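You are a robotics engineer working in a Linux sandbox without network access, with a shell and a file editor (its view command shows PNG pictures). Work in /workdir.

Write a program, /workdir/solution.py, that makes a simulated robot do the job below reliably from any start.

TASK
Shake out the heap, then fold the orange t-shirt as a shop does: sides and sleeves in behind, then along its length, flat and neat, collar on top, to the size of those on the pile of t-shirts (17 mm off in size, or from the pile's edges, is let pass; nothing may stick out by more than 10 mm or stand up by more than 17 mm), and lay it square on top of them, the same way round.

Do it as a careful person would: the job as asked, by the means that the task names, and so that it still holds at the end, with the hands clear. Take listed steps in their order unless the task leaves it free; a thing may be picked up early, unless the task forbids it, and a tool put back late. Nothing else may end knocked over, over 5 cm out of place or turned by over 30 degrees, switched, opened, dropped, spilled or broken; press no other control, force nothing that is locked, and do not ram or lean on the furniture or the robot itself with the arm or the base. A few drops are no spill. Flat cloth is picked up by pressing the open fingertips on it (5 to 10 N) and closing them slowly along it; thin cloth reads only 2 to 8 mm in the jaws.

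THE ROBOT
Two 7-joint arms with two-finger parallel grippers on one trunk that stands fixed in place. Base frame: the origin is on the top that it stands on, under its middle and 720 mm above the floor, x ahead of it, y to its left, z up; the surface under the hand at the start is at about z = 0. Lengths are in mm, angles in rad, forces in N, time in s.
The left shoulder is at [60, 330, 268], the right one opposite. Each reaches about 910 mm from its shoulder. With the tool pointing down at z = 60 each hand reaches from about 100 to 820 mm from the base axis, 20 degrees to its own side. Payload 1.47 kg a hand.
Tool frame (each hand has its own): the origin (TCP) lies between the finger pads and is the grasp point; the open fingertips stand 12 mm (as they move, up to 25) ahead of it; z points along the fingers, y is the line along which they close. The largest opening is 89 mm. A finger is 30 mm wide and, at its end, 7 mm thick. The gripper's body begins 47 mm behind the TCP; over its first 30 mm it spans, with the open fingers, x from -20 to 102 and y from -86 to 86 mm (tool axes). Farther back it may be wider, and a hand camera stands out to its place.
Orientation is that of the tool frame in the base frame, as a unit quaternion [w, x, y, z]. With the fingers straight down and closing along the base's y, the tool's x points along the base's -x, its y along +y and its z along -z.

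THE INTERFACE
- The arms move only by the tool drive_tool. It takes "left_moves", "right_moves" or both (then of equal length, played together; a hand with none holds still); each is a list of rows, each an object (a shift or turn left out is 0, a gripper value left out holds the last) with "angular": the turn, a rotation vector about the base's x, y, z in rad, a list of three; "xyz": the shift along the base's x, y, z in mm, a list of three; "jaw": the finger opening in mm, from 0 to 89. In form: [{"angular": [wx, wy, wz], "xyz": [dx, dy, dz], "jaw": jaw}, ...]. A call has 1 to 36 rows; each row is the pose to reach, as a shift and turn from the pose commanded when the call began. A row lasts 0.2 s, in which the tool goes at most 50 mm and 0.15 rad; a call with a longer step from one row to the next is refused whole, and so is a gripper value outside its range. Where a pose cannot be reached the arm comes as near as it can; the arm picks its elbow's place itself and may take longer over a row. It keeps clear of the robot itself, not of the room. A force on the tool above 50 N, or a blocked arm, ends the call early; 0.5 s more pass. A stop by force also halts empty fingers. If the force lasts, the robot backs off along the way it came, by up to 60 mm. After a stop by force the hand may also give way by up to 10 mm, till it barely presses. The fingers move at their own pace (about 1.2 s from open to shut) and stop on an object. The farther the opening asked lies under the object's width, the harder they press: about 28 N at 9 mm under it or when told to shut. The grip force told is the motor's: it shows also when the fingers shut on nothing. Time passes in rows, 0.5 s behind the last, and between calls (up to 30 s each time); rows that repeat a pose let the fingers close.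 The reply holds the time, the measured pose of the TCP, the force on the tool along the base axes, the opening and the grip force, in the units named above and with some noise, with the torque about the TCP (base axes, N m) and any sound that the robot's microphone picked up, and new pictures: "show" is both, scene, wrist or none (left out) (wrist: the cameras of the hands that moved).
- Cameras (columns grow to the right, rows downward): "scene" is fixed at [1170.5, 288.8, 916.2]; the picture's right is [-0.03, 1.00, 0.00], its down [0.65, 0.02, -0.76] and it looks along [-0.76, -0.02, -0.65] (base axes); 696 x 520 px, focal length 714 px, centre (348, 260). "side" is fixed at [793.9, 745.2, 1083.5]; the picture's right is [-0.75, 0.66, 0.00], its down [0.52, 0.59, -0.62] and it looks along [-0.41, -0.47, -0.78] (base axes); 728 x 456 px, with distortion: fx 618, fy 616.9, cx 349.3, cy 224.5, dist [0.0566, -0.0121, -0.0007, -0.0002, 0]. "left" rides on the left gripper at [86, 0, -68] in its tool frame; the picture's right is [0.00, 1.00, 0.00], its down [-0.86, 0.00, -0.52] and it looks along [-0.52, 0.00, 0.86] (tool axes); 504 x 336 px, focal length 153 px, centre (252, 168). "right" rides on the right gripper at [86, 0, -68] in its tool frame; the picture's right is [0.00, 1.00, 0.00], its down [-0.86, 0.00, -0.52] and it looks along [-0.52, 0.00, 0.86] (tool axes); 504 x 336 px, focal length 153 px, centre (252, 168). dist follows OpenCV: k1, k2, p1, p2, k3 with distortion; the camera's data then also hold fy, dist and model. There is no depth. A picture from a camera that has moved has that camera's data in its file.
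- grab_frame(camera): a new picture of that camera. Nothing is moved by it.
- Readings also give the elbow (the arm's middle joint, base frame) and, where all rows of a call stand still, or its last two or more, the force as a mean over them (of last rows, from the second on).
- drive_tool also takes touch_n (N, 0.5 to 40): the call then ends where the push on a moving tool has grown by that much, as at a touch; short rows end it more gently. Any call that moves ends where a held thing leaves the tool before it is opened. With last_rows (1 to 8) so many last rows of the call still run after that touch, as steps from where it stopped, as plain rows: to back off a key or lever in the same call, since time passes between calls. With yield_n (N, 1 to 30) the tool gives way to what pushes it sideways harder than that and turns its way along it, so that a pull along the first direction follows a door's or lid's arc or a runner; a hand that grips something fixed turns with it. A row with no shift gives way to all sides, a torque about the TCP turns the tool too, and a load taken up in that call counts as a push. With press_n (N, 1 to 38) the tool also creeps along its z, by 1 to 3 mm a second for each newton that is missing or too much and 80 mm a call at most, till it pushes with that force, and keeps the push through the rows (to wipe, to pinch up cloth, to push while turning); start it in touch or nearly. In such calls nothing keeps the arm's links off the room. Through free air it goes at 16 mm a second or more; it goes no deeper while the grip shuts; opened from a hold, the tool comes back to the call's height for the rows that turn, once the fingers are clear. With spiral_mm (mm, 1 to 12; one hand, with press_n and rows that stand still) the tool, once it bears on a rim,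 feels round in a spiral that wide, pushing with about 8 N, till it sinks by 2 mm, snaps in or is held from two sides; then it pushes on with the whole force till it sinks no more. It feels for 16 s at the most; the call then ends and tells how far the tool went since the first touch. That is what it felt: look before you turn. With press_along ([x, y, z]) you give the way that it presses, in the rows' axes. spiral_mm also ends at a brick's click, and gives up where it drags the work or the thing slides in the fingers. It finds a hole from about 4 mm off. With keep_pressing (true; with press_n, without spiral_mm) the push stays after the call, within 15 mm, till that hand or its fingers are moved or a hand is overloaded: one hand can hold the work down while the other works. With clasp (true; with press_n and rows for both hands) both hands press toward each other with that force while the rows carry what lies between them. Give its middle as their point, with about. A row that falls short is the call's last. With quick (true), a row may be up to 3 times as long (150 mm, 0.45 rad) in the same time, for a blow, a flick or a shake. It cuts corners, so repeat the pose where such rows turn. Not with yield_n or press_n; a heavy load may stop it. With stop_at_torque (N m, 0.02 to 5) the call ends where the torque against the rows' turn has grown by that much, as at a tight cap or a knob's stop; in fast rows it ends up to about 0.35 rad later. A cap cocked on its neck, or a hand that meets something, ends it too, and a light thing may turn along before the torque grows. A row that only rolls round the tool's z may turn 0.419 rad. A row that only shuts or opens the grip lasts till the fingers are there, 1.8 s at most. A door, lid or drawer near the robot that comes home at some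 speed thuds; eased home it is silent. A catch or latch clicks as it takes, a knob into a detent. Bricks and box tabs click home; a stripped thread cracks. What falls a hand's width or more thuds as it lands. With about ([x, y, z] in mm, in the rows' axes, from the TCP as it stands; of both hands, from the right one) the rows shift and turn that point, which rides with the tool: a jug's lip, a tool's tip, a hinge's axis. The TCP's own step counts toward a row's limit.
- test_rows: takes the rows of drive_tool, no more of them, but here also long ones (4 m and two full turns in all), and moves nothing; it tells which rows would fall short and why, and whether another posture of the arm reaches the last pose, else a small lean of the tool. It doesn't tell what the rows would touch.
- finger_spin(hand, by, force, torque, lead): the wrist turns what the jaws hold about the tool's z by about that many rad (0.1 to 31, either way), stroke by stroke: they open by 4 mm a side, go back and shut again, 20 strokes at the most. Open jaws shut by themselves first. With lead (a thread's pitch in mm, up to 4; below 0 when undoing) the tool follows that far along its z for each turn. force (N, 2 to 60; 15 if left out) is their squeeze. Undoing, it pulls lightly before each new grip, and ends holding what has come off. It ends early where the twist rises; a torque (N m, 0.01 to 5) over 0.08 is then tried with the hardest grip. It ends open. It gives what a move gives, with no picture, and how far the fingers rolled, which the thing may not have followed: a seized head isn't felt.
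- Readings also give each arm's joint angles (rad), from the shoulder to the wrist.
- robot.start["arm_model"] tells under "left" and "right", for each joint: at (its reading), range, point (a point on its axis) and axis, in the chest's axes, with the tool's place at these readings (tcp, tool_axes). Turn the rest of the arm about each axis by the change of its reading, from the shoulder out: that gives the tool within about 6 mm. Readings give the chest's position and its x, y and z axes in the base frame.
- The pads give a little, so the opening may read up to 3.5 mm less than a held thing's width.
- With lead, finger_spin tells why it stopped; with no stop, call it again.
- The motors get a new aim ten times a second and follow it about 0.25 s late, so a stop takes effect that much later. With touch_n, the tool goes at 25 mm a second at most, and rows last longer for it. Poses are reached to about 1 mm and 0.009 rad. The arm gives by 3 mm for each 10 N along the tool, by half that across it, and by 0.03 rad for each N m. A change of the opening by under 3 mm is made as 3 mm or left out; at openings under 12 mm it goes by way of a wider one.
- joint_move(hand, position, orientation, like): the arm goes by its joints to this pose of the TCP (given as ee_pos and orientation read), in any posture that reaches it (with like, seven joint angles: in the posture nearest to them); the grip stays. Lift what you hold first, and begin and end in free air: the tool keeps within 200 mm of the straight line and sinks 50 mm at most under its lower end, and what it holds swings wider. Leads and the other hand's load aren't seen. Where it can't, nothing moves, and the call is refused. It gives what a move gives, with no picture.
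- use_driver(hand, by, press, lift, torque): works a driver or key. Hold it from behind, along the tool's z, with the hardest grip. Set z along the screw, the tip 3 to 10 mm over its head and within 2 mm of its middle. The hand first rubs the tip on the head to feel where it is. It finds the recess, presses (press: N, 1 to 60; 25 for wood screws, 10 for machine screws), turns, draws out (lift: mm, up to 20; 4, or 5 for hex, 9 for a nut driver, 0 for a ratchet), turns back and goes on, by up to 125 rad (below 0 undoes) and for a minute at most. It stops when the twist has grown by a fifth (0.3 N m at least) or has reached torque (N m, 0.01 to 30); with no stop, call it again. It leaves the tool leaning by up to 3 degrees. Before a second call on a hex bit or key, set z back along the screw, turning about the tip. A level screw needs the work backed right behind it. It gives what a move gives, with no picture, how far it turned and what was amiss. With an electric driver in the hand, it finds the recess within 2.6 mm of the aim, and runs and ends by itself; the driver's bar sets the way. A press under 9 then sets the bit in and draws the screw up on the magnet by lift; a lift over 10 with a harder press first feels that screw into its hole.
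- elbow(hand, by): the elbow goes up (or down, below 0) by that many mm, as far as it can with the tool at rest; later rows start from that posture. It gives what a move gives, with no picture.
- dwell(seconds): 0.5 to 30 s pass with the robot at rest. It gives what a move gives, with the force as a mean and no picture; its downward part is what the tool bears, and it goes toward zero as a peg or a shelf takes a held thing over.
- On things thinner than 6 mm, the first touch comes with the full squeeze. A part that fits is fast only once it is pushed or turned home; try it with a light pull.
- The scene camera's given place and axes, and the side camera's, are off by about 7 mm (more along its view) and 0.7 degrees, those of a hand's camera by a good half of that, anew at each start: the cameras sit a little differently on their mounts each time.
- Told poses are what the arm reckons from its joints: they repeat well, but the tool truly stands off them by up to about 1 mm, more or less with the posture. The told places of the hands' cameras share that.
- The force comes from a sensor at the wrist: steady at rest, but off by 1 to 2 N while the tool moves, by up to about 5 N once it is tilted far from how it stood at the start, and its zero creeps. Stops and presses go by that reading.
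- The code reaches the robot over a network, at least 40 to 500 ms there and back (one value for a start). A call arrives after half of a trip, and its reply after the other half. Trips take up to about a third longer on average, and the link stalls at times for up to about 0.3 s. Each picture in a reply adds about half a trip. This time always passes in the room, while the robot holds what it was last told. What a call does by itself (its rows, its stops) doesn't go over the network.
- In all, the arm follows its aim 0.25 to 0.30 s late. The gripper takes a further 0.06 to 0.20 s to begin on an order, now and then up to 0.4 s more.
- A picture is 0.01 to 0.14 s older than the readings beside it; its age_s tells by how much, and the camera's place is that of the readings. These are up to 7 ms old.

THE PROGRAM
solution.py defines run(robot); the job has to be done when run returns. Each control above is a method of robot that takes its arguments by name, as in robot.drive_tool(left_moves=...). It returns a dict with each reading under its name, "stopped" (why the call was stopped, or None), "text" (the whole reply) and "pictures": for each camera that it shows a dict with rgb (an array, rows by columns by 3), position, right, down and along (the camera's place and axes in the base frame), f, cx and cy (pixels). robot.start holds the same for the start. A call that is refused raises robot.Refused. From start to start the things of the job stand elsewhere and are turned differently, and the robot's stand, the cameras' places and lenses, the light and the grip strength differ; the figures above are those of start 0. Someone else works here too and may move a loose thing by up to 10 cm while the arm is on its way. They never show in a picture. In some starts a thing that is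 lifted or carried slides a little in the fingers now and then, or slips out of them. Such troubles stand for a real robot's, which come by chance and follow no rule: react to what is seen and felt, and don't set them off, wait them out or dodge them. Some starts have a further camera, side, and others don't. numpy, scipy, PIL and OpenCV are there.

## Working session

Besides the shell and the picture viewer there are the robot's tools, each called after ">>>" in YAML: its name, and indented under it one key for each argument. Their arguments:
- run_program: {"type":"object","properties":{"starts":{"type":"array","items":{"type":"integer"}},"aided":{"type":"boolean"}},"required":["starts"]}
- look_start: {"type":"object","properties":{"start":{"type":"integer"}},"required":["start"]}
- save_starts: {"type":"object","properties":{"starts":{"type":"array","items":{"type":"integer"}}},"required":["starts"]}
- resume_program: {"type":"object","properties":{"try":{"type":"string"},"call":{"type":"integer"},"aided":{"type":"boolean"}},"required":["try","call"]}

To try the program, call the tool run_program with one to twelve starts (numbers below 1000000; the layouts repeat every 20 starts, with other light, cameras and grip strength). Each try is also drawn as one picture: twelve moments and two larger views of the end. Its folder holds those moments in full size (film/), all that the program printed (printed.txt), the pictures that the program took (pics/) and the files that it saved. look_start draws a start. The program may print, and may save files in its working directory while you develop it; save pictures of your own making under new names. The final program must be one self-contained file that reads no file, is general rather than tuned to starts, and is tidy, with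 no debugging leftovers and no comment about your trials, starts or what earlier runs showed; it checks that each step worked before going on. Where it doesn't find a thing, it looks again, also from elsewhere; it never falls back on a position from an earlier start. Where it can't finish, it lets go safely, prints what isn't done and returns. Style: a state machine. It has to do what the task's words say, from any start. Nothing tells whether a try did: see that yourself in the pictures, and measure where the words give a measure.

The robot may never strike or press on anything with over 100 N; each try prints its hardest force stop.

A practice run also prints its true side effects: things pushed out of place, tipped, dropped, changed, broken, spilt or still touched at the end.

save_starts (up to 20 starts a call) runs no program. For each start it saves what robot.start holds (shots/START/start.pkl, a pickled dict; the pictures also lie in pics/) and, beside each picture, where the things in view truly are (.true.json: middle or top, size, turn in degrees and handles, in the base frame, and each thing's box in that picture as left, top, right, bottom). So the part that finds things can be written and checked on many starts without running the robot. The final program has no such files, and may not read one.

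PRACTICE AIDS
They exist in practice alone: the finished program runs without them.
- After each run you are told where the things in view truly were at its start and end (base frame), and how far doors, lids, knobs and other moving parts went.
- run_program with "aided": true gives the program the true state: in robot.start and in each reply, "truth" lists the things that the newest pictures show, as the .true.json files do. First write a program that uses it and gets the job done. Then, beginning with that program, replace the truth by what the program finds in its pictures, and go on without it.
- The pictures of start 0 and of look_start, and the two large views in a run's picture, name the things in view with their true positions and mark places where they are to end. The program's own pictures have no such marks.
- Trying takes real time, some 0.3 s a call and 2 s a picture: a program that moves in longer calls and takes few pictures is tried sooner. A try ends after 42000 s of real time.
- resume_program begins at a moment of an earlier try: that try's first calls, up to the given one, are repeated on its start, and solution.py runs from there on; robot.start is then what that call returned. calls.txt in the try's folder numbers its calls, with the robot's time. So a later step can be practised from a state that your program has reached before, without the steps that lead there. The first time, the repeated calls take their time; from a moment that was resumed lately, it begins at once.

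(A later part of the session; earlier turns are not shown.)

```bash
cd /workdir; cat src/g_paths.py
```

```text
# ---------------------------------------------------------------- paths for handling cloth
# Every track begins with the four keys that take an edge and ends with the four that let it go.

GIVE = 3.2               # how far below a surface the hand aims so as to press on it
TIPS_HANG, TIPS_SPAN = 300.0, 390.0    # of a shirt that is held by its sleeves
SHAKE_HEIGHT = 520.0
DRAGS = (0.0, 70.0, 140.0, 200.0, 250.0)
# a fold springs back, so these are laid that much beyond where they are to lie
CORNER_LEAD, SLEEVE_LEAD, HEM_LEAD = 12.0, 14.0, 8.0
PACKET_INSET = 25.0      # from the packet's sides to the middle of the fingers


@dataclass(frozen=True)
class Pinch:
    """How an edge is taken or let go. The jaws meet at depth inside it; the open hand comes down with its middle
    at start, first slides on by tuck, and goes up by rise as it shuts. With a lean, the outer finger is the lower one."""
    opening: float
    start: float
    depth: float
    height: float
    lean: float = 0.0
    tuck: float = 0.0
    rise: float = 0.0

    def keys(self, edge, inward, base=0.0, free=0.0):
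        down, slid, shut = (key(edge + inside * direction(inward), base + self.height - GIVE, inward, self.lean, 0.0, free, opening)
                            for inside, opening in ((self.start, self.opening), (self.start + self.tuck, self.opening), (self.depth, 0)))
        return [key(down[..., :2], base + HOVER, inward, self.lean / 2, 0.0, 1.0, self.opening), down, slid, raised(shut, self.rise)]

    def deeper(self, by):
        return replace(self, opening=self.opening + by, start=self.start + by / 2, depth=self.depth + by)

    def release_keys(self, edge, inward, closing, base):
        """The keys in reverse, with the hand facing the way that is nearest to closing."""
        half_turns = np.pi * np.round((closing - inward) / np.pi)
        return [turned(keys, half_turns) for keys in self.keys(edge, inward, base + GIVE, free=1)[::-1]]


TAKE_TIP = Pinch(44, 28, 28, 4)
TAKE_EDGE = Pinch(36, 8, 24, 2.5)
TAKE_STRIP = Pinch(42, 10, 28, 1, 0.1, rise=2)
TAKE_PACKET = Pinch(54, 13, 35, 0, 0.2, rise=6)
DROP_TIP = Pinch(36, 0, 0, PILE_TOP + 18)
DROP_HEM = Pinch(28, 6, 24, 0, 0.5, 10)
DROP_FLAP = Pinch(28, 4, 24, 0, 0.7, 16)
DROP_STRIP = Pinch(28, 2, 28, 0, 0.7, 20)
DROP_PACKET = Pinch(28, -6, 35, 3, 0.6, 30)


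def fold_track(take, drop, edge, goal, base, drawn=None):
    """An edge is taken, first drawn out if so asked, and folded over to the goal."""
    inward, drawn = heading(goal - edge), edge if drawn is None else drawn
    height = 0.9 * (length(goal - drawn) / 2 - take.depth) + 8
    return track(*take.keys(edge, inward), key(drawn + take.depth * direction(inward), 12 + length(drawn - edge) / 7, inward),
                 key((drawn + goal) / 2, height, inward, free=np.clip(height / 150, 0, 1)),
                 *drop.release_keys(goal, inward + np.pi, inward, base))


def hang_tracks(take, drop, edges, inwards, toward, goals, trailing, hang, lead, base=0.0):
    """Lifts cloth by two grips (the left hand's first) till it hangs, and lays it down again so that it trails from the goals."""
    before, after = (wrap(heading(pair[0] - pair[1]) - np.pi / 2) for pair in (edges, goals))
    turn = after - before
    taken = [take.keys(edge, inward) for edge, inward in zip(edges, inwards)]
    lifted = [keys[-1][..., :2] + 0.5 * hang * direction(toward) for keys in taken]
    run_up = [goal + (hang + drop.depth + lead) * direction(trailing) for goal in goals]
    middle = (np.mean(lifted, 0) + np.mean(run_up, 0) + np.mean(goals, 0)) / 3
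    tracks = []
    for keys, inward, goal, up, begin in zip(taken, inwards, goals, lifted, run_up):
        first, last = up - np.mean(lifted, 0), begin - np.mean(run_up, 0)
        midway = (length(first) + length(last))[..., None] / 2 * direction(heading(first) + turn / 2)
        tracks.append(track(*keys, key(up, 0.75 * hang, inward, free=1),
                            key(middle + midway, base + 1.1 * hang + 50, inward + turn / 2, free=1),
                            key(begin, base + hang + 5, inward + turn, free=1),
                            *drop.release_keys(goal, trailing, inward + turn, base)))
    return tracks


def tips_tracks(tips, inwards, place):
    """From two tips of the heap to a lay that leaves the hem at the place's origin."""
    goals = place.world([TIPS_HANG, TIPS_SPAN / 2]), place.world([TIPS_HANG, -TIPS_SPAN / 2])
    swap = goals[0][..., 1:] < goals[1][..., 1:]
    goals = np.where(swap, goals[1], goals[0]), np.where(swap, goals[0], goals[1])
    tracks = hang_tracks(TAKE_TIP, DROP_TIP, tips, inwards, heading(place.origin - np.mean(tips, 0)), goals,
                         place.angle + np.pi, TIPS_HANG, 20)
    for keys in tracks:
        keys[..., 4, :3] = keys[..., 3, :3] + 220 * UP
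        keys[..., 5, 2] = SHAKE_HEIGHT
        keys[..., 7:, 3:7] = keys[..., 6:7, 3:7]
    return tracks


def hem_tracks(grips, inward, place, sides):
    """From the hem's corners (the left hand's first) to a lay with these on the given sides of the place."""
    half = length(grips[0] - grips[1]) / 2
    return hang_tracks(TAKE_EDGE, DROP_HEM, grips, (inward, inward), inward,
                       [place.world([0, side * half]) for side in sides], place.angle, BODY_LENGTH - TAKE_EDGE.depth, 20)


def flap_tracks(body, grips, base=6.0):
    """Folds points of a side edge, given in the body's frame, in over the back; base is what a sleeve comes to lie on."""
    tracks = []
    for station, out in grips:
        lead, under = (SLEEVE_LEAD, base) if station > BODY_LENGTH / 2 else (CORNER_LEAD, 6.0)
        tracks.append(fold_track(TAKE_EDGE, DROP_FLAP, body.world([station, out]),
                                 body.world([station, np.sign(out) * (FOLDED_WIDTH - lead) - out]), under))
    return tracks


def hem_over_tracks(strip, hems, reach, drag):
    """Draws the strip back by two points of its hem, given in its frame, and folds these up to the collar."""
    return [fold_track(TAKE_STRIP, DROP_STRIP, strip.world([a, b]), strip.world([reach + HEM_LEAD - drag, b]),
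                       14, strip.world([a - drag, b])) for a, b in hems]


def stack_jobs(packet, pile, grips, take=TAKE_PACKET):
    """The ways to turn the packet over onto the pile by the corners of its open end, where the fingers hold all
    its layers together. It is set on its fold at the pile's back edge and tipped forward from there."""
    hang, jobs = packet.size[0] - take.depth, []
    inward, drop = packet.angle + np.pi, replace(DROP_PACKET, depth=take.depth)
    for order in (grips, grips[::-1]):
        jobs.append([])
        for keys in hang_tracks(take, drop, [packet.world(grip) for grip in order], (inward, inward), inward,
                                [pile.world(np.multiply(grip, [1, -1])) for grip in order], pile.angle + np.pi, hang, -15, PILE_TOP):
            keys[..., 5:7, 4] = keys[..., 7:8, 4] * [0.3, 0.85]
            keys[..., 6, 2] += 10
            tipping = raised(0.38 * keys[..., 6, :] + 0.62 * keys[..., 7, :], 0.2 * hang)
            jobs[-1].append(np.concatenate([keys[..., :7, :], tipping[..., None, :], keys[..., 7:, :]], -2))
    return jobs


class Places:
    """Rates the places on the table where the shirt might lie, as frames at the middle of its hem."""

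    def __init__(self, planner):
        self.planner, self.folding = planner, None
        x, y, angle = np.meshgrid(np.arange(160, 560, 15.0), np.arange(-330, 331, 15.0), np.radians(np.arange(0, 360, 6.0)))
        self.all = Frame(np.stack([x.ravel(), y.ravel()], 1), angle.ravel())

    def _intrusions(self, places, points):
        """How far these points of the shirt lie on the pile, beyond the table, and against the robot or other things."""
        room, ahead, left, worst = self.planner.room, places.ahead, places.left, -np.inf
        for a, b in points:
            at = places.origin + a * ahead + b * left
            against = np.maximum(-self.planner.foot_distance(at), 20 - room.clutter_distance(at))
            worst = np.maximum(worst, [-self.planner.pile.distance(at), room.table.distance(at), against])
        return worst

    def _shortlist(self, reach, parts, count, surcharge=0.0):
        """The places at which the parts (points, room that they need, weights) lie best; and what they cost."""
        places = Frame(self.all.origin - reach / 2 * self.all.ahead, self.all.angle)
        cost = sum(np.array(weights) @ np.maximum(self._intrusions(places, points) + room, 0) for points, room, weights in parts)
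        chosen, crowded = [], cost + surcharge
        for _ in range(count):
            chosen.append(np.argmin(crowded))
            apart = np.hypot(length(self.all.origin - self.all.origin[chosen[-1]]), 200 * wrap(places.angle - places.angle[chosen[-1]]))
            crowded += 25 * np.exp(-(apart / 40) ** 2) + 1e3 * (apart == 0)
        return Frame(places.origin[chosen], places.angle[chosen]), cost[chosen]

    def _choose(self, places, batches, turns):
        """The best place and its plan, from batches of (tracks for all places, their costs)."""
        jobs = [job for tracks, _ in batches for job in zip(*tracks)]
        plan, best = self.planner.best_of_many(jobs, np.concatenate([cost for _, cost in batches]), orders=[HANDS], turns=turns)
        place = best % len(places.angle)
        return Frame(places.origin[place], places.angle[place]), plan

    def plan_shaking(self, tips, inwards):
        """The right hand rather takes the tip that lies more to the right and, of two in line, the farther one."""
        places, costs = self.for_shaking()
        batches = [(tips_tracks(tips[::order], inwards[::order], places), costs - 15 * order * unit(tips[0] - tips[1]) @ direction(1.8))
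                   for order in (1, -1)]
        return self._choose(places, batches, np.array([0, 1, 0.5, -0.5]) * np.pi)

    def plan_spreading(self, grips, inward, face_up):
        """Lays the shirt face down at a place for folding; grips are the hem's left and right corners."""
        self.folding = self.folding or self.for_folding()
        places, costs = self.folding
        sides = np.array(SIDES) * (-1 if face_up else 1)
        return self._choose(places, [(hem_tracks(grips[::order], inward, places, sides[::order]), costs) for order in (1, -1)], (0.0, np.pi))

    def plan_turning(self, grips, inward):
        """Lays the shirt crosswise before the robot, from where either hand can take either corner of its hem."""
        places, costs = self.for_shaking(100 * np.abs(np.cos(self.all.angle)))
        return self._choose(places, [(hem_tracks(grips[::order], inward, places, SIDES[::way]), costs)
                                     for order in (1, -1) for way in (1, -1)], (0.0, np.pi))

    def for_shaking(self, surcharge=0.0):
        """Places at which the shirt can trail from its sleeves and be taken up by its hem."""
        half = BODY_WIDTH / 2
        places, cost = self._shortlist(TIPS_HANG, [
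            (grid([-25, 30, 60], [-half - 10, -80, 0, 80, half + 10]), 15, (1, 1, 1)),
            (grid(np.linspace(60, TIPS_HANG, 5), np.linspace(-half, half, 7)), 0, (0.7, 0.3, 3)),
            (grid([TIPS_HANG], [-TIPS_SPAN / 2, TIPS_SPAN / 2]), 10, (0.3, 0.3, 3))], 60, surcharge)
        taking = [track(*TAKE_EDGE.keys(places.world([20, side * (half - 20)]), places.angle)) for side in SIDES]
        return places, cost - self.planner.promises(taking)

    def for_folding(self):
        """Places at which the shirt can be laid out, folded and turned over onto the pile."""
        half, line, along = BODY_WIDTH / 2, FOLDED_WIDTH / 2, np.linspace(0, BODY_LENGTH, 12)
        grips = np.array([[40, half], SLEEVE_TIP])
        carrying_turn = np.abs(wrap(self.planner.pile.angle + np.pi - self.all.angle))
        places, cost = self._shortlist(BODY_LENGTH, [
            (grid(along, [-line, -30, 30, line]), 8, (1, 1, 1)),
            (grid(0.95 * along, [-half, half]), 0, (0.25, 0.25, 1)),
            (np.vstack([grips, grips * [1, -1]]), 12, (1, 1, 1)),
            (grid([300, 360, 420], [-225, 225]), 0, (0.15, 0.15, 0.2))], 70, 200 * np.maximum(carrying_turn - 1.7, 0))
        cost -= np.minimum(np.max([self._length_promises(places, drag) for drag in DRAGS[::2]], 0), 8)
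        few = np.argsort(cost - sum(np.minimum(self.planner.promises(flap_tracks(places, grips * [1, side])), 8) for side in SIDES))[:12]
        others = [np.array(pair) for pair in itertools.product((grips[0], [100, half]), (grips[1], [285, 195], [355, 195]))]
        for i, side in itertools.product(few, SIDES):
            jobs = [flap_tracks(Frame(places.origin[i], places.angle[i]), pair * [1, side]) for pair in others]
            cost[i] -= np.clip(self.planner.best_plan(jobs, [0, 10, 10, 10, 20, 20], tries=2)[0].score, -70, 5)
        return Frame(places.origin[few], places.angle[few]), cost[few]

    def plan_side_fold(self, body, parts, base):
        """The plan for folding in the parts of one side, each given by its possible grips: all at once or else one of them."""
        parts = [[(grip, cost + 2 * max(self.planner.room.table.distance(body.world(grip)) + 25, 0)) for grip, cost in part]
                 for part in parts]
        for choices in (list(itertools.product(*parts)), [(choice,) for part in parts for choice in part]):
            jobs = [flap_tracks(body, [grip for grip, _ in choice], base) for choice in choices]
            for keys in itertools.chain(*jobs):
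                keys[:5, 2] += PILE_TOP * (self.planner.pile.distance(keys[3, :2]) < -35)
            plan = self.planner.best_of_many(jobs, np.array([sum(cost for _, cost in choice) for choice in choices]))[0]
            if plan.margin >= TIGHTEST:
                break
        return plan

    def _after_folding(self, strips, reach, drag):
        """The ways to stack the packets that these strips will make, and what the packets' places cost."""
        size = np.array([reach / 2 + 6, FOLDED_WIDTH])
        packet = Box(strips.world([reach - drag - size[0] / 2, 0]), strips.angle, size)
        grips = grid([size[0] / 2], np.array(SIDES) * (size[1] / 2 - PACKET_INSET))
        outline = grid(np.linspace(-0.5, 0.6, 5) * size[0], [-size[1] / 2, size[1] / 2])
        cost = 0.03 * drag + np.array([1.5, 0.7, 1]) @ np.maximum(self._intrusions(packet, outline) + 5, 0)
        return stack_jobs(packet, self.planner.pile, grips), cost

    def _length_promises(self, strips, drag):
        jobs, cost = self._after_folding(strips, BODY_LENGTH, drag)
        hems = grid([0.0], np.array(SIDES) * (FOLDED_WIDTH / 2 - 24))
        return np.minimum(self.planner.promises(hem_over_tracks(strips, hems, BODY_LENGTH, drag)),
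                          np.max([self.planner.promises(job, orders=[HANDS]) for job in jobs], 0)) - cost

    def plan_length_fold(self, strip, hems):
        """How far the strip is best drawn back so that it can be folded and then stacked, and the plan for the fold."""
        options = []
        for drag in DRAGS:
            jobs, cost = self._after_folding(strip, strip.reach, drag)
            plan = self.planner.best_plan([hem_over_tracks(strip, hems, strip.reach, drag)], tries=2)[0]
            if plan.margin >= TIGHTEST:
                cost -= self.planner.best_plan(jobs, tries=3, orders=[HANDS])[0].score
            options.append((plan.score - cost - 1e3 * (plan.margin < TIGHTEST), drag, plan))
        return max(options, key=lambda option: option[0])[1:]
```

```bash
cd /workdir; cat src/h_job.py
```

```text
# ---------------------------------------------------------------- handling cloth

HOLDING = 0.6            # the least opening that means cloth in the jaws
ALL_LAYERS = 4.5         # the least opening that means all layers of the folded shirt
LET_PASS, STICKING_OUT = 17.0, 10.0
PILE_RIM = 12.0          # by how much the pile is longer and wider than the face of its top shirt
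MOST_SETBACKS, MOST_SHAKES, MOST_SPREADS, MOST_FLAPS = 9, 4, 5, 6


class Handling:
    """Carries out planned tracks: takes the cloth, carries it and lets it go."""

    def __init__(self, hands, eyes):
        self.hands, self.eyes = hands, eyes
        self.keys = {}

    def holds(self, least=HOLDING):
        return all(least < self.hands.width(hand) < 34 for hand in self.keys)

    def _go(self, pick, paces, **options):
        return self.hands.follow({hand: np.array(pick(keys)) for hand, keys in self.keys.items()}, paces, **options)

    def take(self, plan, things, least=HOLDING):
        """Makes sure that the things still lie as seen, presses the fingertips on the cloth, closes them along it
        and lifts it a little."""
        if plan.margin < TIGHTEST:
            raise Setback("the hands have no room to take the shirt there")
        self.hands.travel(plan.starts)
        if any(has_moved(thing, view) for view in map(self.eyes.snap, plan.keys) for thing in things):
            raise Moved("the shirt or the pile has been moved")
        self.keys = {hand: keys.copy() for hand, keys in plan.keys.items()}
        if self._go(lambda k: [raised(k[1], 22), raised(k[1], 8), k[1]], (STEADY, 8, 4)):
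            raise Setback("a hand met something on its way down")
        self.hands.press(self.keys)
        for hand, keys in self.keys.items():
            keys[1:4, 2] += self.hands.fingertips(hand)[2] - keys[1, 2]

        def closing(k):
            steps = np.linspace(k[2], k[3], 5)
            steps[1:4, 7] = np.maximum(steps[1:4, 7], 13)
            return [*steps, k[3], k[3], raised(k[3], 4), raised(k[3], 22)]

        if self._go(closing, 10, touch_n=22):
            self._go(lambda k: [raised(k[3], 5)] * 4 + [raised(k[3], 22)], 10)
        if not self.holds(least):
            self._go(lambda k: [raised(k[3], GIVE), raised(k[2], GIVE), raised(k[1], GIVE), k[0]], (10, 4, 8, STEADY))
            raise Setback("the fingers did not catch the cloth")

    def carry(self, first, last, paces):
        """Goes through these keys of the track; tells whether the cloth is still in every hand."""
        while first <= last:
            stopped = self._go(lambda k: k[first:last + 1], np.atleast_1d(paces)[first - last - 1:])
            if not stopped:
                break
            if "left the tool" not in stopped:
                raise Setback(f"a hand was stopped ({stopped})")
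            hand, keys = next(iter(self.keys.items()))
            here, legs = self.hands.fingertips(hand), keys[first - 1:last + 1, :3]
            first += int(np.argmin(length(legs[:-1] - here) + length(legs[1:] - here) - length(np.diff(legs, axis=0))))
        return self.holds()

    def _set_span(self, span):
        """Sets how far the hands are apart from the top of their tracks on."""
        left, right = (self.keys[hand][5:, :2] for hand in HANDS)
        apart = unit(left - right) * (span - length(left - right))[:, None] / 2
        left += apart
        right -= apart

    def shake_and_lay(self, span, times):
        """Lifts the shirt, draws the hands apart till it is all but taut, shakes it and lays it down."""
        self._set_span(span)
        if self.carry(4, 5, FAST):
            self._set_span(420.0)
            self._go(lambda k: [k[5]], 5, touch_n=3)
            self._set_span(length(self.hands.fingertips("left") - self.hands.fingertips("right")) - 10)
            self._go(lambda k: [k[5]], STEADY)
            self.hands.shake([0, 0, -100], times)
        self.carry(6, 7, (FAST, STEADY))
        self.release()

    def fold_over(self):
        self.carry(4, 6, min(STEADY, max(length(keys[6, :2] - keys[4, :2]) for keys in self.keys.values()) / 9 + 1))
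        self.release()

    def release(self):
        held = self.holds()
        self._go(lambda k: [k[-3], k[-3], k[-2], raised(k[-2], 30), k[-1]], (3, FAST, 12, 15, FAST))
        self.keys = {}
        if not held:
            raise Setback("the shirt slipped from the fingers")

    def let_go(self):
        """Lowers whatever the hands still hold, opens them and takes them up."""
        holding = [hand for hand in self.keys if HOLDING < self.hands.width(hand) < 20]
        self.keys = {}
        if holding:
            drops = {hand: max(self.hands.fingertips(hand)[2] - PILE_TOP - 30, 0) for hand in holding}
            shares = np.linspace(0, 1, int(max(drops.values()) / FAST) + 2)[1:]
            self.hands.drive({hand: [{"xyz": [0.0, 0.0, -float(drop * share)]} for share in shares] for hand, drop in drops.items()})
            self.hands.set_jaws(50, holding)
        self.hands.rise(HOVER + 30)


# ---------------------------------------------------------------- the job

class Job:
    """The state machine. Each state looks, acts on what it sees, and names the next state."""

    # where it goes on after a setback in a state, if not with that state; and what is then still to be done
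    RESUME = {"shake_out": "inspect", "spread": "inspect", "fold_length": "fold_sides"}
    UNDONE = {"fold_sides": "folded or laid on the pile", "fold_length": "folded along its length or laid on the pile",
              "stack": "laid on the pile", "check": "seen to lie square on the pile"}

    def __init__(self, robot):
        self.planner = Planner(robot.start)
        self.hands = Hands(robot, self.planner)
        self.eyes = Eyes(robot, self.hands, self.planner)
        self.cloth = Handling(self.hands, self.eyes)
        self.places = Places(self.planner)
        self.pile = self.pile_top = self.shirt = None    # as last seen
        self.spot = None                                 # where the shirt was laid since: middle and size
        self.hem = self.body = self.laid = None
        self.interrupted = None
        self.shakes = self.spreads = self.flaps = self.stackings = 0

    def run(self):
        state, setbacks = "survey", 0
        while state != "done":
            try:
                state = getattr(self, state)()
            except Setback as setback:
                print(f"{state}: {setback}")
                setbacks += 1
                self.planner.doubt += 5
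                with suppress(Setback):
                    self.cloth.let_go()
                if isinstance(setback, DeadEnd) or setbacks >= MOST_SETBACKS:
                    print("Not done: the shirt is not " + self.UNDONE.get(state, "spread out, folded or laid on the pile") + ".")
                    break
                state = self.RESUME.get(state, state)
                if isinstance(setback, Moved):
                    state, self.interrupted = "find_again", state
        with suppress(Setback):
            self.hands.travel({hand: self.planner.rests[hand][0] for hand in HANDS})

    # -------- looking

    def look_at_pile(self, near):
        """Looks from straight above, and again, from elsewhere, if the pile is not where it was expected."""
        for size in (240, 300, 400):
            top, pile = find_pile(self.eyes.look(near, size)[0], near)
            if pile is not None and length(pile.origin - near) < 40:
                self.pile, self.pile_top = pile, top
                self.planner.pile = Box(pile.origin, pile.angle, pile.size + 20, PILE_TOP)
                return
            near = near if top is None else top.centre
        raise Setback("the pile is not to be seen")

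    def look_at_shirt(self, z=3.0):
        """Looks from straight above, and again, from elsewhere, if the shirt is not where it was expected."""
        for _ in range(3):
            centre, size = self.spot or self.shirt.spot
            self.spot = None
            shirt = find_shirt(self.eyes.look(centre, size), self.eyes.room.table, self.pile, centre, z=z)
            self.shirt = shirt or self.look_all_round(self.eyes.survey())
            if shirt is not None and length(shirt.outline - centre).max() < 0.75 * size + 60:
                break
        return self.shirt

    def look_all_round(self, views):
        """Finds the shirt, and what else lies on the table, in the views of a survey."""
        room = self.eyes.room
        shirt = find_shirt(views, room.table, self.pile, room.table.origin, 750, step=3.0)
        if shirt is None:
            raise Setback("the shirt is not to be seen")
        points = room.chart.points
        room.find_clutter(views, room.chart.grown(shirt.covers(points), 50) | (self.pile.distance(points) < 50)
                          | (self.planner.foot_distance(points) < 50))
        return shirt

    def take(self, plan, least=HOLDING):
        self.cloth.take(plan, (self.shirt, self.pile_top), least)

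    # -------- states

    def survey(self):
        views = self.eyes.survey()
        self.look_at_pile(locate_pile(views, self.eyes.room.table))
        self.shirt = self.look_all_round(views)
        return "inspect"

    def find_again(self):
        before, pile = self.shirt, self.pile
        self.look_at_pile(pile.origin)
        if length(self.pile.origin - pile.origin) > 15:
            self.places = Places(self.planner)
        if self.body is not None:
            self.body = moved_along(self.body, before, self.look_at_shirt())
        return self.interrupted

    def inspect(self):
        """Decides whether the shirt is still a heap, shows its hem, or lies open and face down, ready to be folded."""
        shirt = self.look_at_shirt()
        hems, laid, self.laid, self.body = find_hems(shirt), self.laid, None, None
        if laid is not None:
            hems = [hem for hem in hems if abs(wrap(hem.angle - laid.angle)) < 0.4] or [laid]
        if not hems or not self.shakes:
            return "shake_out"
        self.hem = hems[0]
        if laid is None or lies_face_up(shirt, self.hem):
            return "spread"
        body = fit_body(shirt, self.hem)
        if not body_lies_open(body, 0.03 + 0.025 * self.spreads):
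            return "spread"
        self.body, self.flaps = body, 0
        return "fold_sides"

    def shake_out(self):
        if self.shakes >= MOST_SHAKES:
            raise DeadEnd("the heap does not come open")
        tips = tip_pairs(self.shirt)[0]
        place, plan = self.places.plan_shaking(tips, np.array([way_in(self.shirt, tip) for tip in tips]))
        self.take(plan)
        self.spot = place.world([TIPS_HANG / 2, 0]), 450
        self.shakes += 1
        self.cloth.shake_and_lay(max(length(tips[0] - tips[1]) - 56, 290), 3)
        return "inspect"

    def spread(self):
        """Takes the shirt up by its hem and lays it face down; by way of a crosswise lay if it can't be done at once."""
        if self.spreads >= MOST_SPREADS:
            raise DeadEnd("the shirt does not come to lie flat")
        grips = self.hem.world(hem_grips(self.shirt, self.hem))
        place, plan = self.places.plan_spreading(grips, self.hem.angle, lies_face_up(self.shirt, self.hem))
        at_once = plan.margin >= TIGHTEST
        if not at_once:
            place, plan = self.places.plan_turning(grips, self.hem.angle)
        self.take(plan)
        self.spot = place.world([BODY_LENGTH / 2, 0]), 480
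        self.spreads += 1
        self.cloth.shake_and_lay(length(grips[0] - grips[1]) - 10, 2)
        self.laid = place if at_once else None
        return "inspect"

    def fold_sides(self):
        """Folds in whatever still lies out at a side, that next to the pile first."""
        if self.flaps:
            self.look_at_shirt(z=5.0)
            folded = [side for side in SIDES if not flap_grips(self.shirt, self.body, side)]
            if folded:
                self.body = fit_strip(self.shirt, self.body, folded)
        out = [side for side in SIDES if flap_grips(self.shirt, self.body, side)]
        if not out:
            return "fold_length" if self.body.reach > 0.7 * BODY_LENGTH else "stack"
        if self.flaps >= MOST_FLAPS:
            raise DeadEnd("a side does not stay folded")
        side = min(out, key=lambda side: self.pile.distance(self.body.world([BODY_LENGTH / 2, side * BODY_WIDTH / 2])))
        plan = self.places.plan_side_fold(self.body, flap_grips(self.shirt, self.body, side), 18 - 6 * len(out))
        if plan.margin < TIGHTEST and len(out) == 2:
            self.planner.doubt += 10
            return "inspect"
        self.flaps += 1
        self.take(plan)
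        self.spot = self.body.world([BODY_LENGTH / 2, 0]), 440
        self.cloth.fold_over()
        return "fold_sides"

    def fold_length(self):
        strip = self.body
        drag, plan = self.places.plan_length_fold(strip, hem_grips(self.shirt, strip, 24))
        self.take(plan)
        self.spot = strip.world([0.75 * strip.reach - drag, 0]), 240
        self.cloth.fold_over()
        return "stack"

    def stack(self):
        """Turns the packet over onto the pile; the pinch reaches the deeper the shorter the hem has fallen."""
        self.look_at_pile(self.pile.origin)
        packet = square_up(self.look_at_shirt(z=10.0), self.body.angle)
        grips = end_points(self.shirt, packet, np.array(SIDES) * (packet.size[1] / 2 - PACKET_INSET), 1)
        pinch = TAKE_PACKET.deeper(np.clip(2 * packet.size[0] - self.body.reach - 20, 0, 20) + 6 * min(self.stackings, 2))
        plan = self.planner.best_plan(stack_jobs(packet, self.pile, grips, pinch), orders=[HANDS])[0]
        self.stackings += 1
        self.take(plan, ALL_LAYERS if self.stackings < 3 else HOLDING)
        self.spot = self.pile.origin, 240
        self.cloth.carry(4, 8, (STEADY, STEADY, STEADY, 22, 22))
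        with suppress(Setback):
            self.cloth.release()
        return "check"

    def check(self):
        shirt = self.look_at_shirt(z=PILE_TOP + 15)
        if self.pile.distance(shirt.centre) > 0 and shirt.print_area < 800 and self.stackings < 3:
            return "stack"
        pile, packet = replace(self.pile, size=self.pile.size + PILE_RIM), square_up(shirt, self.pile.angle)
        off = np.abs(np.abs(pile.local(packet.corners())) - pile.size / 2).max()
        faults = {f"it lies {off:.0f} mm off the pile's edges": off > LET_PASS,
                  "its size is not that of the others": np.abs(packet.size - pile.size).max() > LET_PASS,
                  "a part of it sticks out": packet.distance(shirt.outline).max() > STICKING_OUT,
                  "its front is not on top": shirt.print_area < 800}
        found = [fault for fault, present in faults.items() if present]
        print("Not done well: the shirt is folded, but " + ", and ".join(found) + "." if found else "The shirt lies folded on the pile.")
        return "done"


def run(robot):
    Job(robot).run()
```

```bash
cd /workdir; cat src/d_see.py
```

```text
# ---------------------------------------------------------------- seeing

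FLOOR_Z = -720.0
PILE_TOP = 42.0
ORANGE = 0.41            # redness half way between the table's and the shirt's


class Camera:
    """The place and lens with which a picture was taken."""

    def __init__(self, picture):
        self.told = {name: value for name, value in picture.items() if name != "rgb"}
        self.remount(np.zeros(6))

    def remount(self, error):
        """Corrects the camera's told place by a shift and a turn in its own axes."""
        axes = np.array([self.told[name] for name in ("right", "down", "along")], float)
        self.position = np.array(self.told["position"], float) + error[:3] @ axes
        self.axes = Rotation.from_rotvec(error[3:]).as_matrix() @ axes

    def project(self, points):
        p = self.told
        local = (np.asarray(points, np.float32) - self.position.astype(np.float32)) @ self.axes.T.astype(np.float32)
        flat = local[..., :2] / np.maximum(local[..., 2:], 1.0)
        seen = local[..., 2] > 1.0
        if p.get("dist") is not None:
            k1, k2, p1, p2, k3 = p["dist"]
            x, y, r2 = flat[..., 0], flat[..., 1], np.minimum((flat ** 2).sum(-1), 4)
            flat = flat * (1 + r2 * (k1 + r2 * (k2 + r2 * k3)))[..., None] + np.stack(
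                [2 * p1 * x * y + p2 * (r2 + 2 * x * x), p1 * (r2 + 2 * y * y) + 2 * p2 * x * y], -1)
            seen &= r2 < 1.5
        pixels = flat * np.float32([p["f"], p.get("fy") or p["f"]]) + np.float32([p["cx"] - 0.5, p["cy"] - 0.5])
        return np.where(seen[..., None], np.clip(pixels, -10, 5000), -10).astype(np.float32)

    def on_table(self, pixels):
        """Where the rays of a hand camera's pixels meet the table's plane."""
        p = self.told
        rays = at_height((pixels - [p["cx"] - 0.5, p["cy"] - 0.5]) / p["f"], 1.0) @ self.axes
        return self.position[:2] - rays[:, :2] * self.position[2] / rays[:, 2:]


class View(Camera):
    """A picture, sorted by colour against the table's green."""

    def __init__(self, picture):
        super().__init__(picture)
        rgb = cv2.GaussianBlur(np.asarray(picture["rgb"], np.float32), (0, 0), 0.6) + 4
        red, blue = np.log(rgb[..., 0] / rgb[..., 1]), np.log(rgb[..., 2] / rgb[..., 1])
        green = (red < -0.12) & (blue < 0) & (blue > -0.5) & (rgb[..., 1] > 50)
        cast = (np.median(red[green]), np.median(blue[green])) if green.sum() > 1500 else (-0.26, -0.23)
        red, blue, lit = red - cast[0], blue - cast[1], rgb.max(-1) > 42
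        self.greenness = rgb[..., 1] - rgb[..., 0]
        self.brightness = rgb.mean(-1)
        self.redness = np.where(lit, red + 0.5 * blue, 0.2).astype(np.float32)
        self.table = lit & (red < 0.13) & (np.abs(blue) < 0.2) & (red + blue < 0.24)
        self.yellow = lit & (red > 0.15) & (blue < -0.3) & (self.redness < 0.3)
        self.pale = (rgb.max(-1) > 90) & (red > 0.12) & (blue < -0.04) & (self.redness < 0.36)
        self.grey = lit & (red > 0.14) & (blue > 0.06) & (self.redness < ORANGE)

    def sample(self, image, pixels, outside=0.0):
        return cv2.remap(np.asarray(image, np.float32), pixels, None, cv2.INTER_LINEAR, borderValue=outside)


class Chart:
    """A square grid on a level plane, on which pictures are laid as seen from straight above."""

    def __init__(self, centre, reach, step):
        self.corner, self.step = np.asarray(centre, float) - reach, step
        ticks = np.arange(0, 2 * reach, step, dtype=np.float32)
        self.points = np.stack(np.meshgrid(ticks, ticks), -1) + self.corner.astype(np.float32)

    def read(self, image, points, outside=0):
        cells = np.round((np.asarray(points)[..., :2] - self.corner) / self.step).astype(int)
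        inside = ((cells >= 0) & (cells < len(image))).all(-1)
        cells = np.clip(cells, 0, len(image) - 1)
        return np.where(inside, image[cells[..., 1], cells[..., 0]], outside)

    def disc(self, mm):
        return cv2.getStructuringElement(cv2.MORPH_ELLIPSE, (2 * int(mm / self.step) + 1,) * 2)

    def grown(self, mask, mm):
        return cv2.dilate(mask.astype(np.uint8), self.disc(mm)) > 0

    def shrunk(self, mask, mm):
        return ~self.grown(~mask, mm)

    def opened(self, mask, mm):
        return self.grown(self.shrunk(mask, mm), mm)

    def closed(self, mask, mm):
        return self.shrunk(self.grown(mask, mm), mm)

    def blob(self, mask):
        """The largest patch of a mask with its holes filled, and its outline; None if there is none."""
        contours, _ = cv2.findContours(mask.astype(np.uint8), cv2.RETR_EXTERNAL, cv2.CHAIN_APPROX_NONE)
        contour = max(contours, key=cv2.contourArea, default=None)
        if contour is None or cv2.contourArea(contour) * self.step ** 2 < 2000:
            return None
        filled = cv2.drawContours(np.zeros(mask.shape, np.uint8), [contour], -1, 1, -1) > 0
        return Patch(self, filled, contour[:, 0] * self.step + self.corner)


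@dataclass
class Patch:
    """A thing's shape from above."""
    chart: Chart
    mask: np.ndarray
    outline: np.ndarray
    print_mask: np.ndarray = None
    z: float = 0.0

    @property
    def spot(self):
        low, high = self.outline.min(0), self.outline.max(0)
        return (low + high) / 2, (high - low).max()

    @property
    def area(self):
        return self.mask.sum() * self.chart.step ** 2

    @property
    def centre(self):
        return self.chart.points[self.mask].mean(0).astype(float)

    @property
    def print_area(self):
        return self.print_mask.sum() * self.chart.step ** 2

    def covers(self, points):
        return self.chart.read(self.mask, points) > 0

    def extent(self, frame, stations, axis, sign):
        """How far the shape reaches along one of a frame's axes, at stations on the other; NaN where it is absent."""
        ticks = np.arange(-600, 600, 1.0)
        local = np.stack(np.broadcast_arrays(ticks * sign, np.asarray(stations, float)[:, None]), -1)
        inside = self.covers(frame.world(local[..., ::-1] if axis else local))
        return np.where(inside.any(1), sign * (ticks[-1 - inside[:, ::-1].argmax(1)] + 0.5), np.nan)


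def fit_line(stations, values):
    """Offset and slope of a line through most of the values."""
    stations, values = np.asarray(stations, float)[np.isfinite(values)], values[np.isfinite(values)]
    if len(values) < 3:
        raise Setback("an edge of the shirt is not to be seen")
    i, j = np.triu_indices(len(values), max(1, len(values) // 4))
    slope = np.median((values[j] - values[i]) / (stations[j] - stations[i]))
    return np.median(values - slope * stations), slope


def square_up(patch, angle):
    """The rectangle of a folded shirt, from its two long edges and its ends."""
    frame = Frame(patch.centre, angle)
    for _ in range(2):
        ahead = frame.local(patch.outline)[:, 0]
        stations = np.linspace(ahead.min() + 25, ahead.max() - 45, 20)
        (left, left_slope), (right, right_slope) = (fit_line(stations, patch.extent(frame, stations, 1, s)) for s in (1, -1))
        frame = Frame(frame.world([0, (left + right) / 2]), frame.angle + np.arctan((left_slope + right_slope) / 2))
    across = np.linspace(-0.4, 0.4, 33) * (left - right)
    front = np.nanpercentile(patch.extent(frame, across, 0, 1), 92)
    back = np.nanmedian(patch.extent(frame, across, 0, -1))
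    return Box(frame.world([(front + back) / 2, 0]), frame.angle, np.array([front - back, left - right]))


def collar_sign(patch, box):
    """Above 0 if the neck and the sloping shoulders are at the box's front end, below 0 if at its back."""
    across = np.linspace(-0.44, 0.44, 23) * box.size[1]
    ends = [sign * patch.extent(box, across, 0, sign) for sign in (1, -1)]
    neck, middle, shoulder = (np.abs(np.abs(across) / box.size[1] - share) < 0.05 for share in (0.27, 0.0, 0.44))
    front, back = (2 * np.nanmean(end[neck]) - np.nanmean(end[middle]) - np.nanmean(end[shoulder]) for end in ends)
    return front - back


def locate_pile(views, table):
    """Roughly where the pile's yellow top shirt lies."""
    chart = Chart(table.origin, 750, 5.0)
    yellow = sum(view.sample(view.yellow, view.project(at_height(chart.points, PILE_TOP))) for view in views)
    top = chart.blob(chart.opened((yellow > 1.5) & (table.distance(chart.points) < 0), 25))
    if top is None:
        raise Setback("the pile is not to be seen")
    return top.centre


def find_pile(view, near):
    """The face of the pile's top shirt, and the pile as a box that points where its collars point; None for what is not seen."""
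    chart = Chart(near, 260, 1.0)
    pixels = view.project(at_height(chart.points, PILE_TOP - 8))
    top = chart.blob(chart.opened(view.sample(view.yellow, pixels) > 0.5, 4))
    if top is None or not 20000 < top.area < 70000:
        return top, None
    top.z = PILE_TOP - 8
    _, (a, b), degrees = cv2.minAreaRect(top.outline.astype(np.float32))
    angle = np.radians(degrees) + (np.pi / 2 if b > a else 0)
    box = square_up(top, angle)
    box = square_up(top, box.angle + (np.pi if collar_sign(top, box) < 0 else 0))
    box.top = PILE_TOP
    return top, box if top.area > 0.86 * box.size.prod() and 1.08 < box.size[0] / box.size[1] < 1.4 else None


def find_shirt(views, table, pile, near, reach=480, z=3.0, step=1.5):
    """The orange shirt on the table, from the first view; the others fill in what it can't see
    and cut off what stands up and so hides the table behind it."""
    chart = Chart(near, reach, step)
    shape = chart.points.shape[:2]
    cloth, pale, known, bare = (np.zeros(shape, bool) for _ in range(4))
    for view in views:
        pixels = view.project(at_height(chart.points, z))
        own_cloth, own_pale = view.sample(view.redness, pixels) > ORANGE, view.sample(view.pale, pixels) > 0.5
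        own_bare = view.sample(view.table, pixels) > 0.5
        beyond = view.position[:2] + (chart.points - view.position[:2]) * view.position[2] / (view.position[2] - z)
        own_cloth &= table.distance(beyond) < -3
        cloth |= own_cloth & ~known
        pale |= own_pale & ~known
        known |= chart.closed(own_cloth | own_pale | own_bare, 5)
        bare |= chart.shrunk(own_bare, 5 + z / 2)
    cloth &= ~bare
    inlaid = chart.opened(pale & chart.closed(cloth, 30) & (pile.distance(chart.points) > 25), 3)
    patch = chart.blob(chart.opened(cloth | chart.closed(cloth | inlaid, 3) & chart.grown(inlaid, 6), 3))
    if patch is not None:
        patch.print_mask, patch.z = pale & chart.shrunk(patch.mask, 6), z
    return patch


class Room:
    """The table's outline, other things on it, the furniture beside it, and the hand cameras' true places on their mounts."""

    def __init__(self, views):
        self.mounts = {hand: np.zeros(6) for hand in HANDS}
        self.edge_points = []
        self.table = self._rough_table([view for _, view in views])
        for reach in (45, 20):
            self.edge_points = []
            for hand, view in views:
                self._measure_edges(hand, view, reach)
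            self._adjust()
            for hand, view in views:
                view.remount(self.mounts[hand])
        self.chart = Chart([200, 0], 1100, 10.0)
        self.furniture = ndimage.distance_transform_edt(~self._find_furniture([view for _, view in views]), 10.0) - 5
        self.clutter = None

    def find_clutter(self, views, known):
        """Marks those parts of the table that no view shows bare and that no known thing accounts for."""
        pixels = [view.project(at_height(self.chart.points, 0)) for view in views]
        bare = np.any([view.sample(view.table, p) > 0.5 for view, p in zip(views, pixels)], 0)
        taken = self.chart.opened(~bare & ~known & (self.table.distance(self.chart.points) < -10), 10)
        taken[0, 0] = True
        self.clutter = ndimage.distance_transform_edt(~taken, 10.0) - ndimage.distance_transform_edt(taken, 10.0)

    def clutter_distance(self, points):
        return self.chart.read(self.clutter, points, 500.0)

    def furniture_distance(self, points):
        cells = np.moveaxis((points[..., :2] - self.chart.corner) / self.chart.step, -1, 0)
        return ndimage.map_coordinates(self.furniture, cells[::-1], order=1, mode="nearest")

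    def add(self, hand, view):
        view.remount(self.mounts[hand])
        self._measure_edges(hand, view, 14)
        self._adjust()
        view.remount(self.mounts[hand])

    @staticmethod
    def _rough_table(views):
        chart = Chart([0, 0], 1300, 6.0)
        green, other = (np.zeros(chart.points.shape[:2]) for _ in range(2))
        for view in views:
            pixels = view.project(at_height(chart.points, 0))
            green += view.sample(view.table, pixels)
            other += view.sample(view.redness > ORANGE, pixels)
        top = chart.blob(chart.opened((green > 0.5) & (green > other), 20))
        if top is None:
            raise Setback("the table is not to be seen")
        edge = top.outline[chart.read(cv2.dilate(other, chart.disc(20)), top.outline) > 0.5]

        def rectangle(angle):
            local = Frame(np.zeros(2), angle).local(top.outline)
            low, high = np.percentile(local, [2, 98], 0)
            return Box(Frame(np.zeros(2), angle).world((low + high) / 2), angle, high - low)

        return max(map(rectangle, np.radians(np.arange(0, 90, 0.5))),
                   key=lambda box: np.exp(-(box.distance(edge) / 15) ** 2).sum())

    def _sides(self, spacing):
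        """For each side of the table: its number, points along it, and the way out."""
        corners = self.table.corners()
        for side, (a, b) in enumerate(zip(corners, np.roll(corners, -1, 0))):
            yield side, np.linspace(a, b, int(length(b - a) / spacing) + 1), left_of(unit(b - a))

    def _measure_edges(self, hand, view, reach):
        across = np.arange(-reach - 12, reach + 13.0)
        for side, points, outward in self._sides(20):
            points = points[2:-2][length(points[2:-2] - view.position[:2]) < 1.4 * view.position[2]]
            if len(points) == 0:
                continue
            pixels = view.project(at_height(points[:, None] + across[:, None] * outward, 0))
            profile = view.sample(view.greenness, pixels, np.nan)
            inner, outer = profile[:, :7].mean(1), profile[:, -7:].mean(1)
            clean = ((view.sample(view.table, pixels)[:, :7].min(1) > 0.9) & np.isfinite(profile).all(1)
                     & (view.sample(view.redness, pixels)[:, -7:].min(1) > ORANGE))
            share = np.clip((profile - outer[:, None]) / np.maximum(inner - outer, 1)[:, None], 0.2, 0.8)
            crossing = across[0] - 0.5 + ((share - 0.2) / 0.6).sum(1)
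            if clean.sum() < 8:
                continue
            stations = length(points - points[0])
            offset, slope = fit_line(stations[clean], crossing[clean])
            straight = clean & (np.abs(crossing - offset - slope * stations) < 1.5)
            if straight.sum() >= max(8, 0.6 * clean.sum()) and abs(slope) < 0.04:
                ends = np.flatnonzero(straight)[[0, -1]]
                found = points[ends] + (offset + slope * stations[ends, None]) * outward
                self.edge_points.append((hand, Camera(view.told), side, view.project(at_height(found, 0)).astype(float)))

    def _adjust(self):
        """Fits the table's sides and both mounts so that all pictures agree on the table's edges."""
        outward = self.table.angle + np.array([0, -0.5, 1, 0.5]) * np.pi
        offsets = direction(outward) @ self.table.origin + self.table.size[[0, 1, 0, 1]] / 2
        spread = np.tile([3.0] * 3 + [0.006] * 3, 2)

        def misses(x):
            found = []
            for hand, camera, side, pixels in self.edge_points:
                camera.remount((x[5:] * spread).reshape(2, 6)[HANDS.index(hand)])
                normal = direction(outward[side] + x[4] / 500)
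                found.append((camera.on_table(pixels) @ normal - offsets[side] - x[side]) / 1.2)
            found = np.concatenate(found + [[]])
            return np.concatenate([x[5:], x[:5] / 100, found / (1 + found ** 2 / 4) ** 0.25])

        guess = np.concatenate([np.zeros(5), np.concatenate([self.mounts[hand] for hand in HANDS]) / spread])
        x = least_squares(misses, guess, max_nfev=12).x
        misses(x)
        self.mounts = dict(zip(HANDS, (x[5:] * spread).reshape(2, 6)))
        reach, angle = offsets + x[:4], self.table.angle + x[4] / 500
        middle = Frame(np.zeros(2), angle).world([(reach[0] - reach[2]) / 2, (reach[3] - reach[1]) / 2])
        self.table = Box(middle, angle, np.array([reach[0] + reach[2], reach[1] + reach[3]]))

    def _find_furniture(self, views):
        """Everything beyond those stretches of the table's edge beside which no picture shows the floor,
        and a hand's width more, since furniture overhangs its feet."""
        blocked = np.zeros(self.chart.points.shape[:2], bool)
        away = np.arange(20, 400, 20.0)
        for _, points, outward in self._sides(10):
            free = np.zeros(len(points), bool)
            floor = at_height(points[:, None] + away[:, None] * outward, FLOOR_Z)
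            for view in views:
                pixels = view.project(floor)
                passing = view.position + (floor - view.position) * view.position[2] / (view.position[2] - FLOOR_Z)
                redness = view.sample(view.redness, pixels, np.nan)
                visible = (self.table.distance(passing) > 12) & np.isfinite(redness)
                free |= (visible.sum(1) >= 4) & (((redness > ORANGE) & visible).sum(1) > 0.75 * visible.sum(1))
            free = ndimage.minimum_filter(ndimage.median_filter(free, 9, mode="nearest"), 35, mode="nearest")
            offset = self.chart.points - points[0]
            place = np.round(offset @ unit(points[-1] - points[0]) / length(points[1] - points[0])).astype(int)
            blocked |= (offset @ outward > 0) & ~free[np.clip(place, 0, len(free) - 1)] & (place >= 0) & (place < len(free))
        return blocked
```

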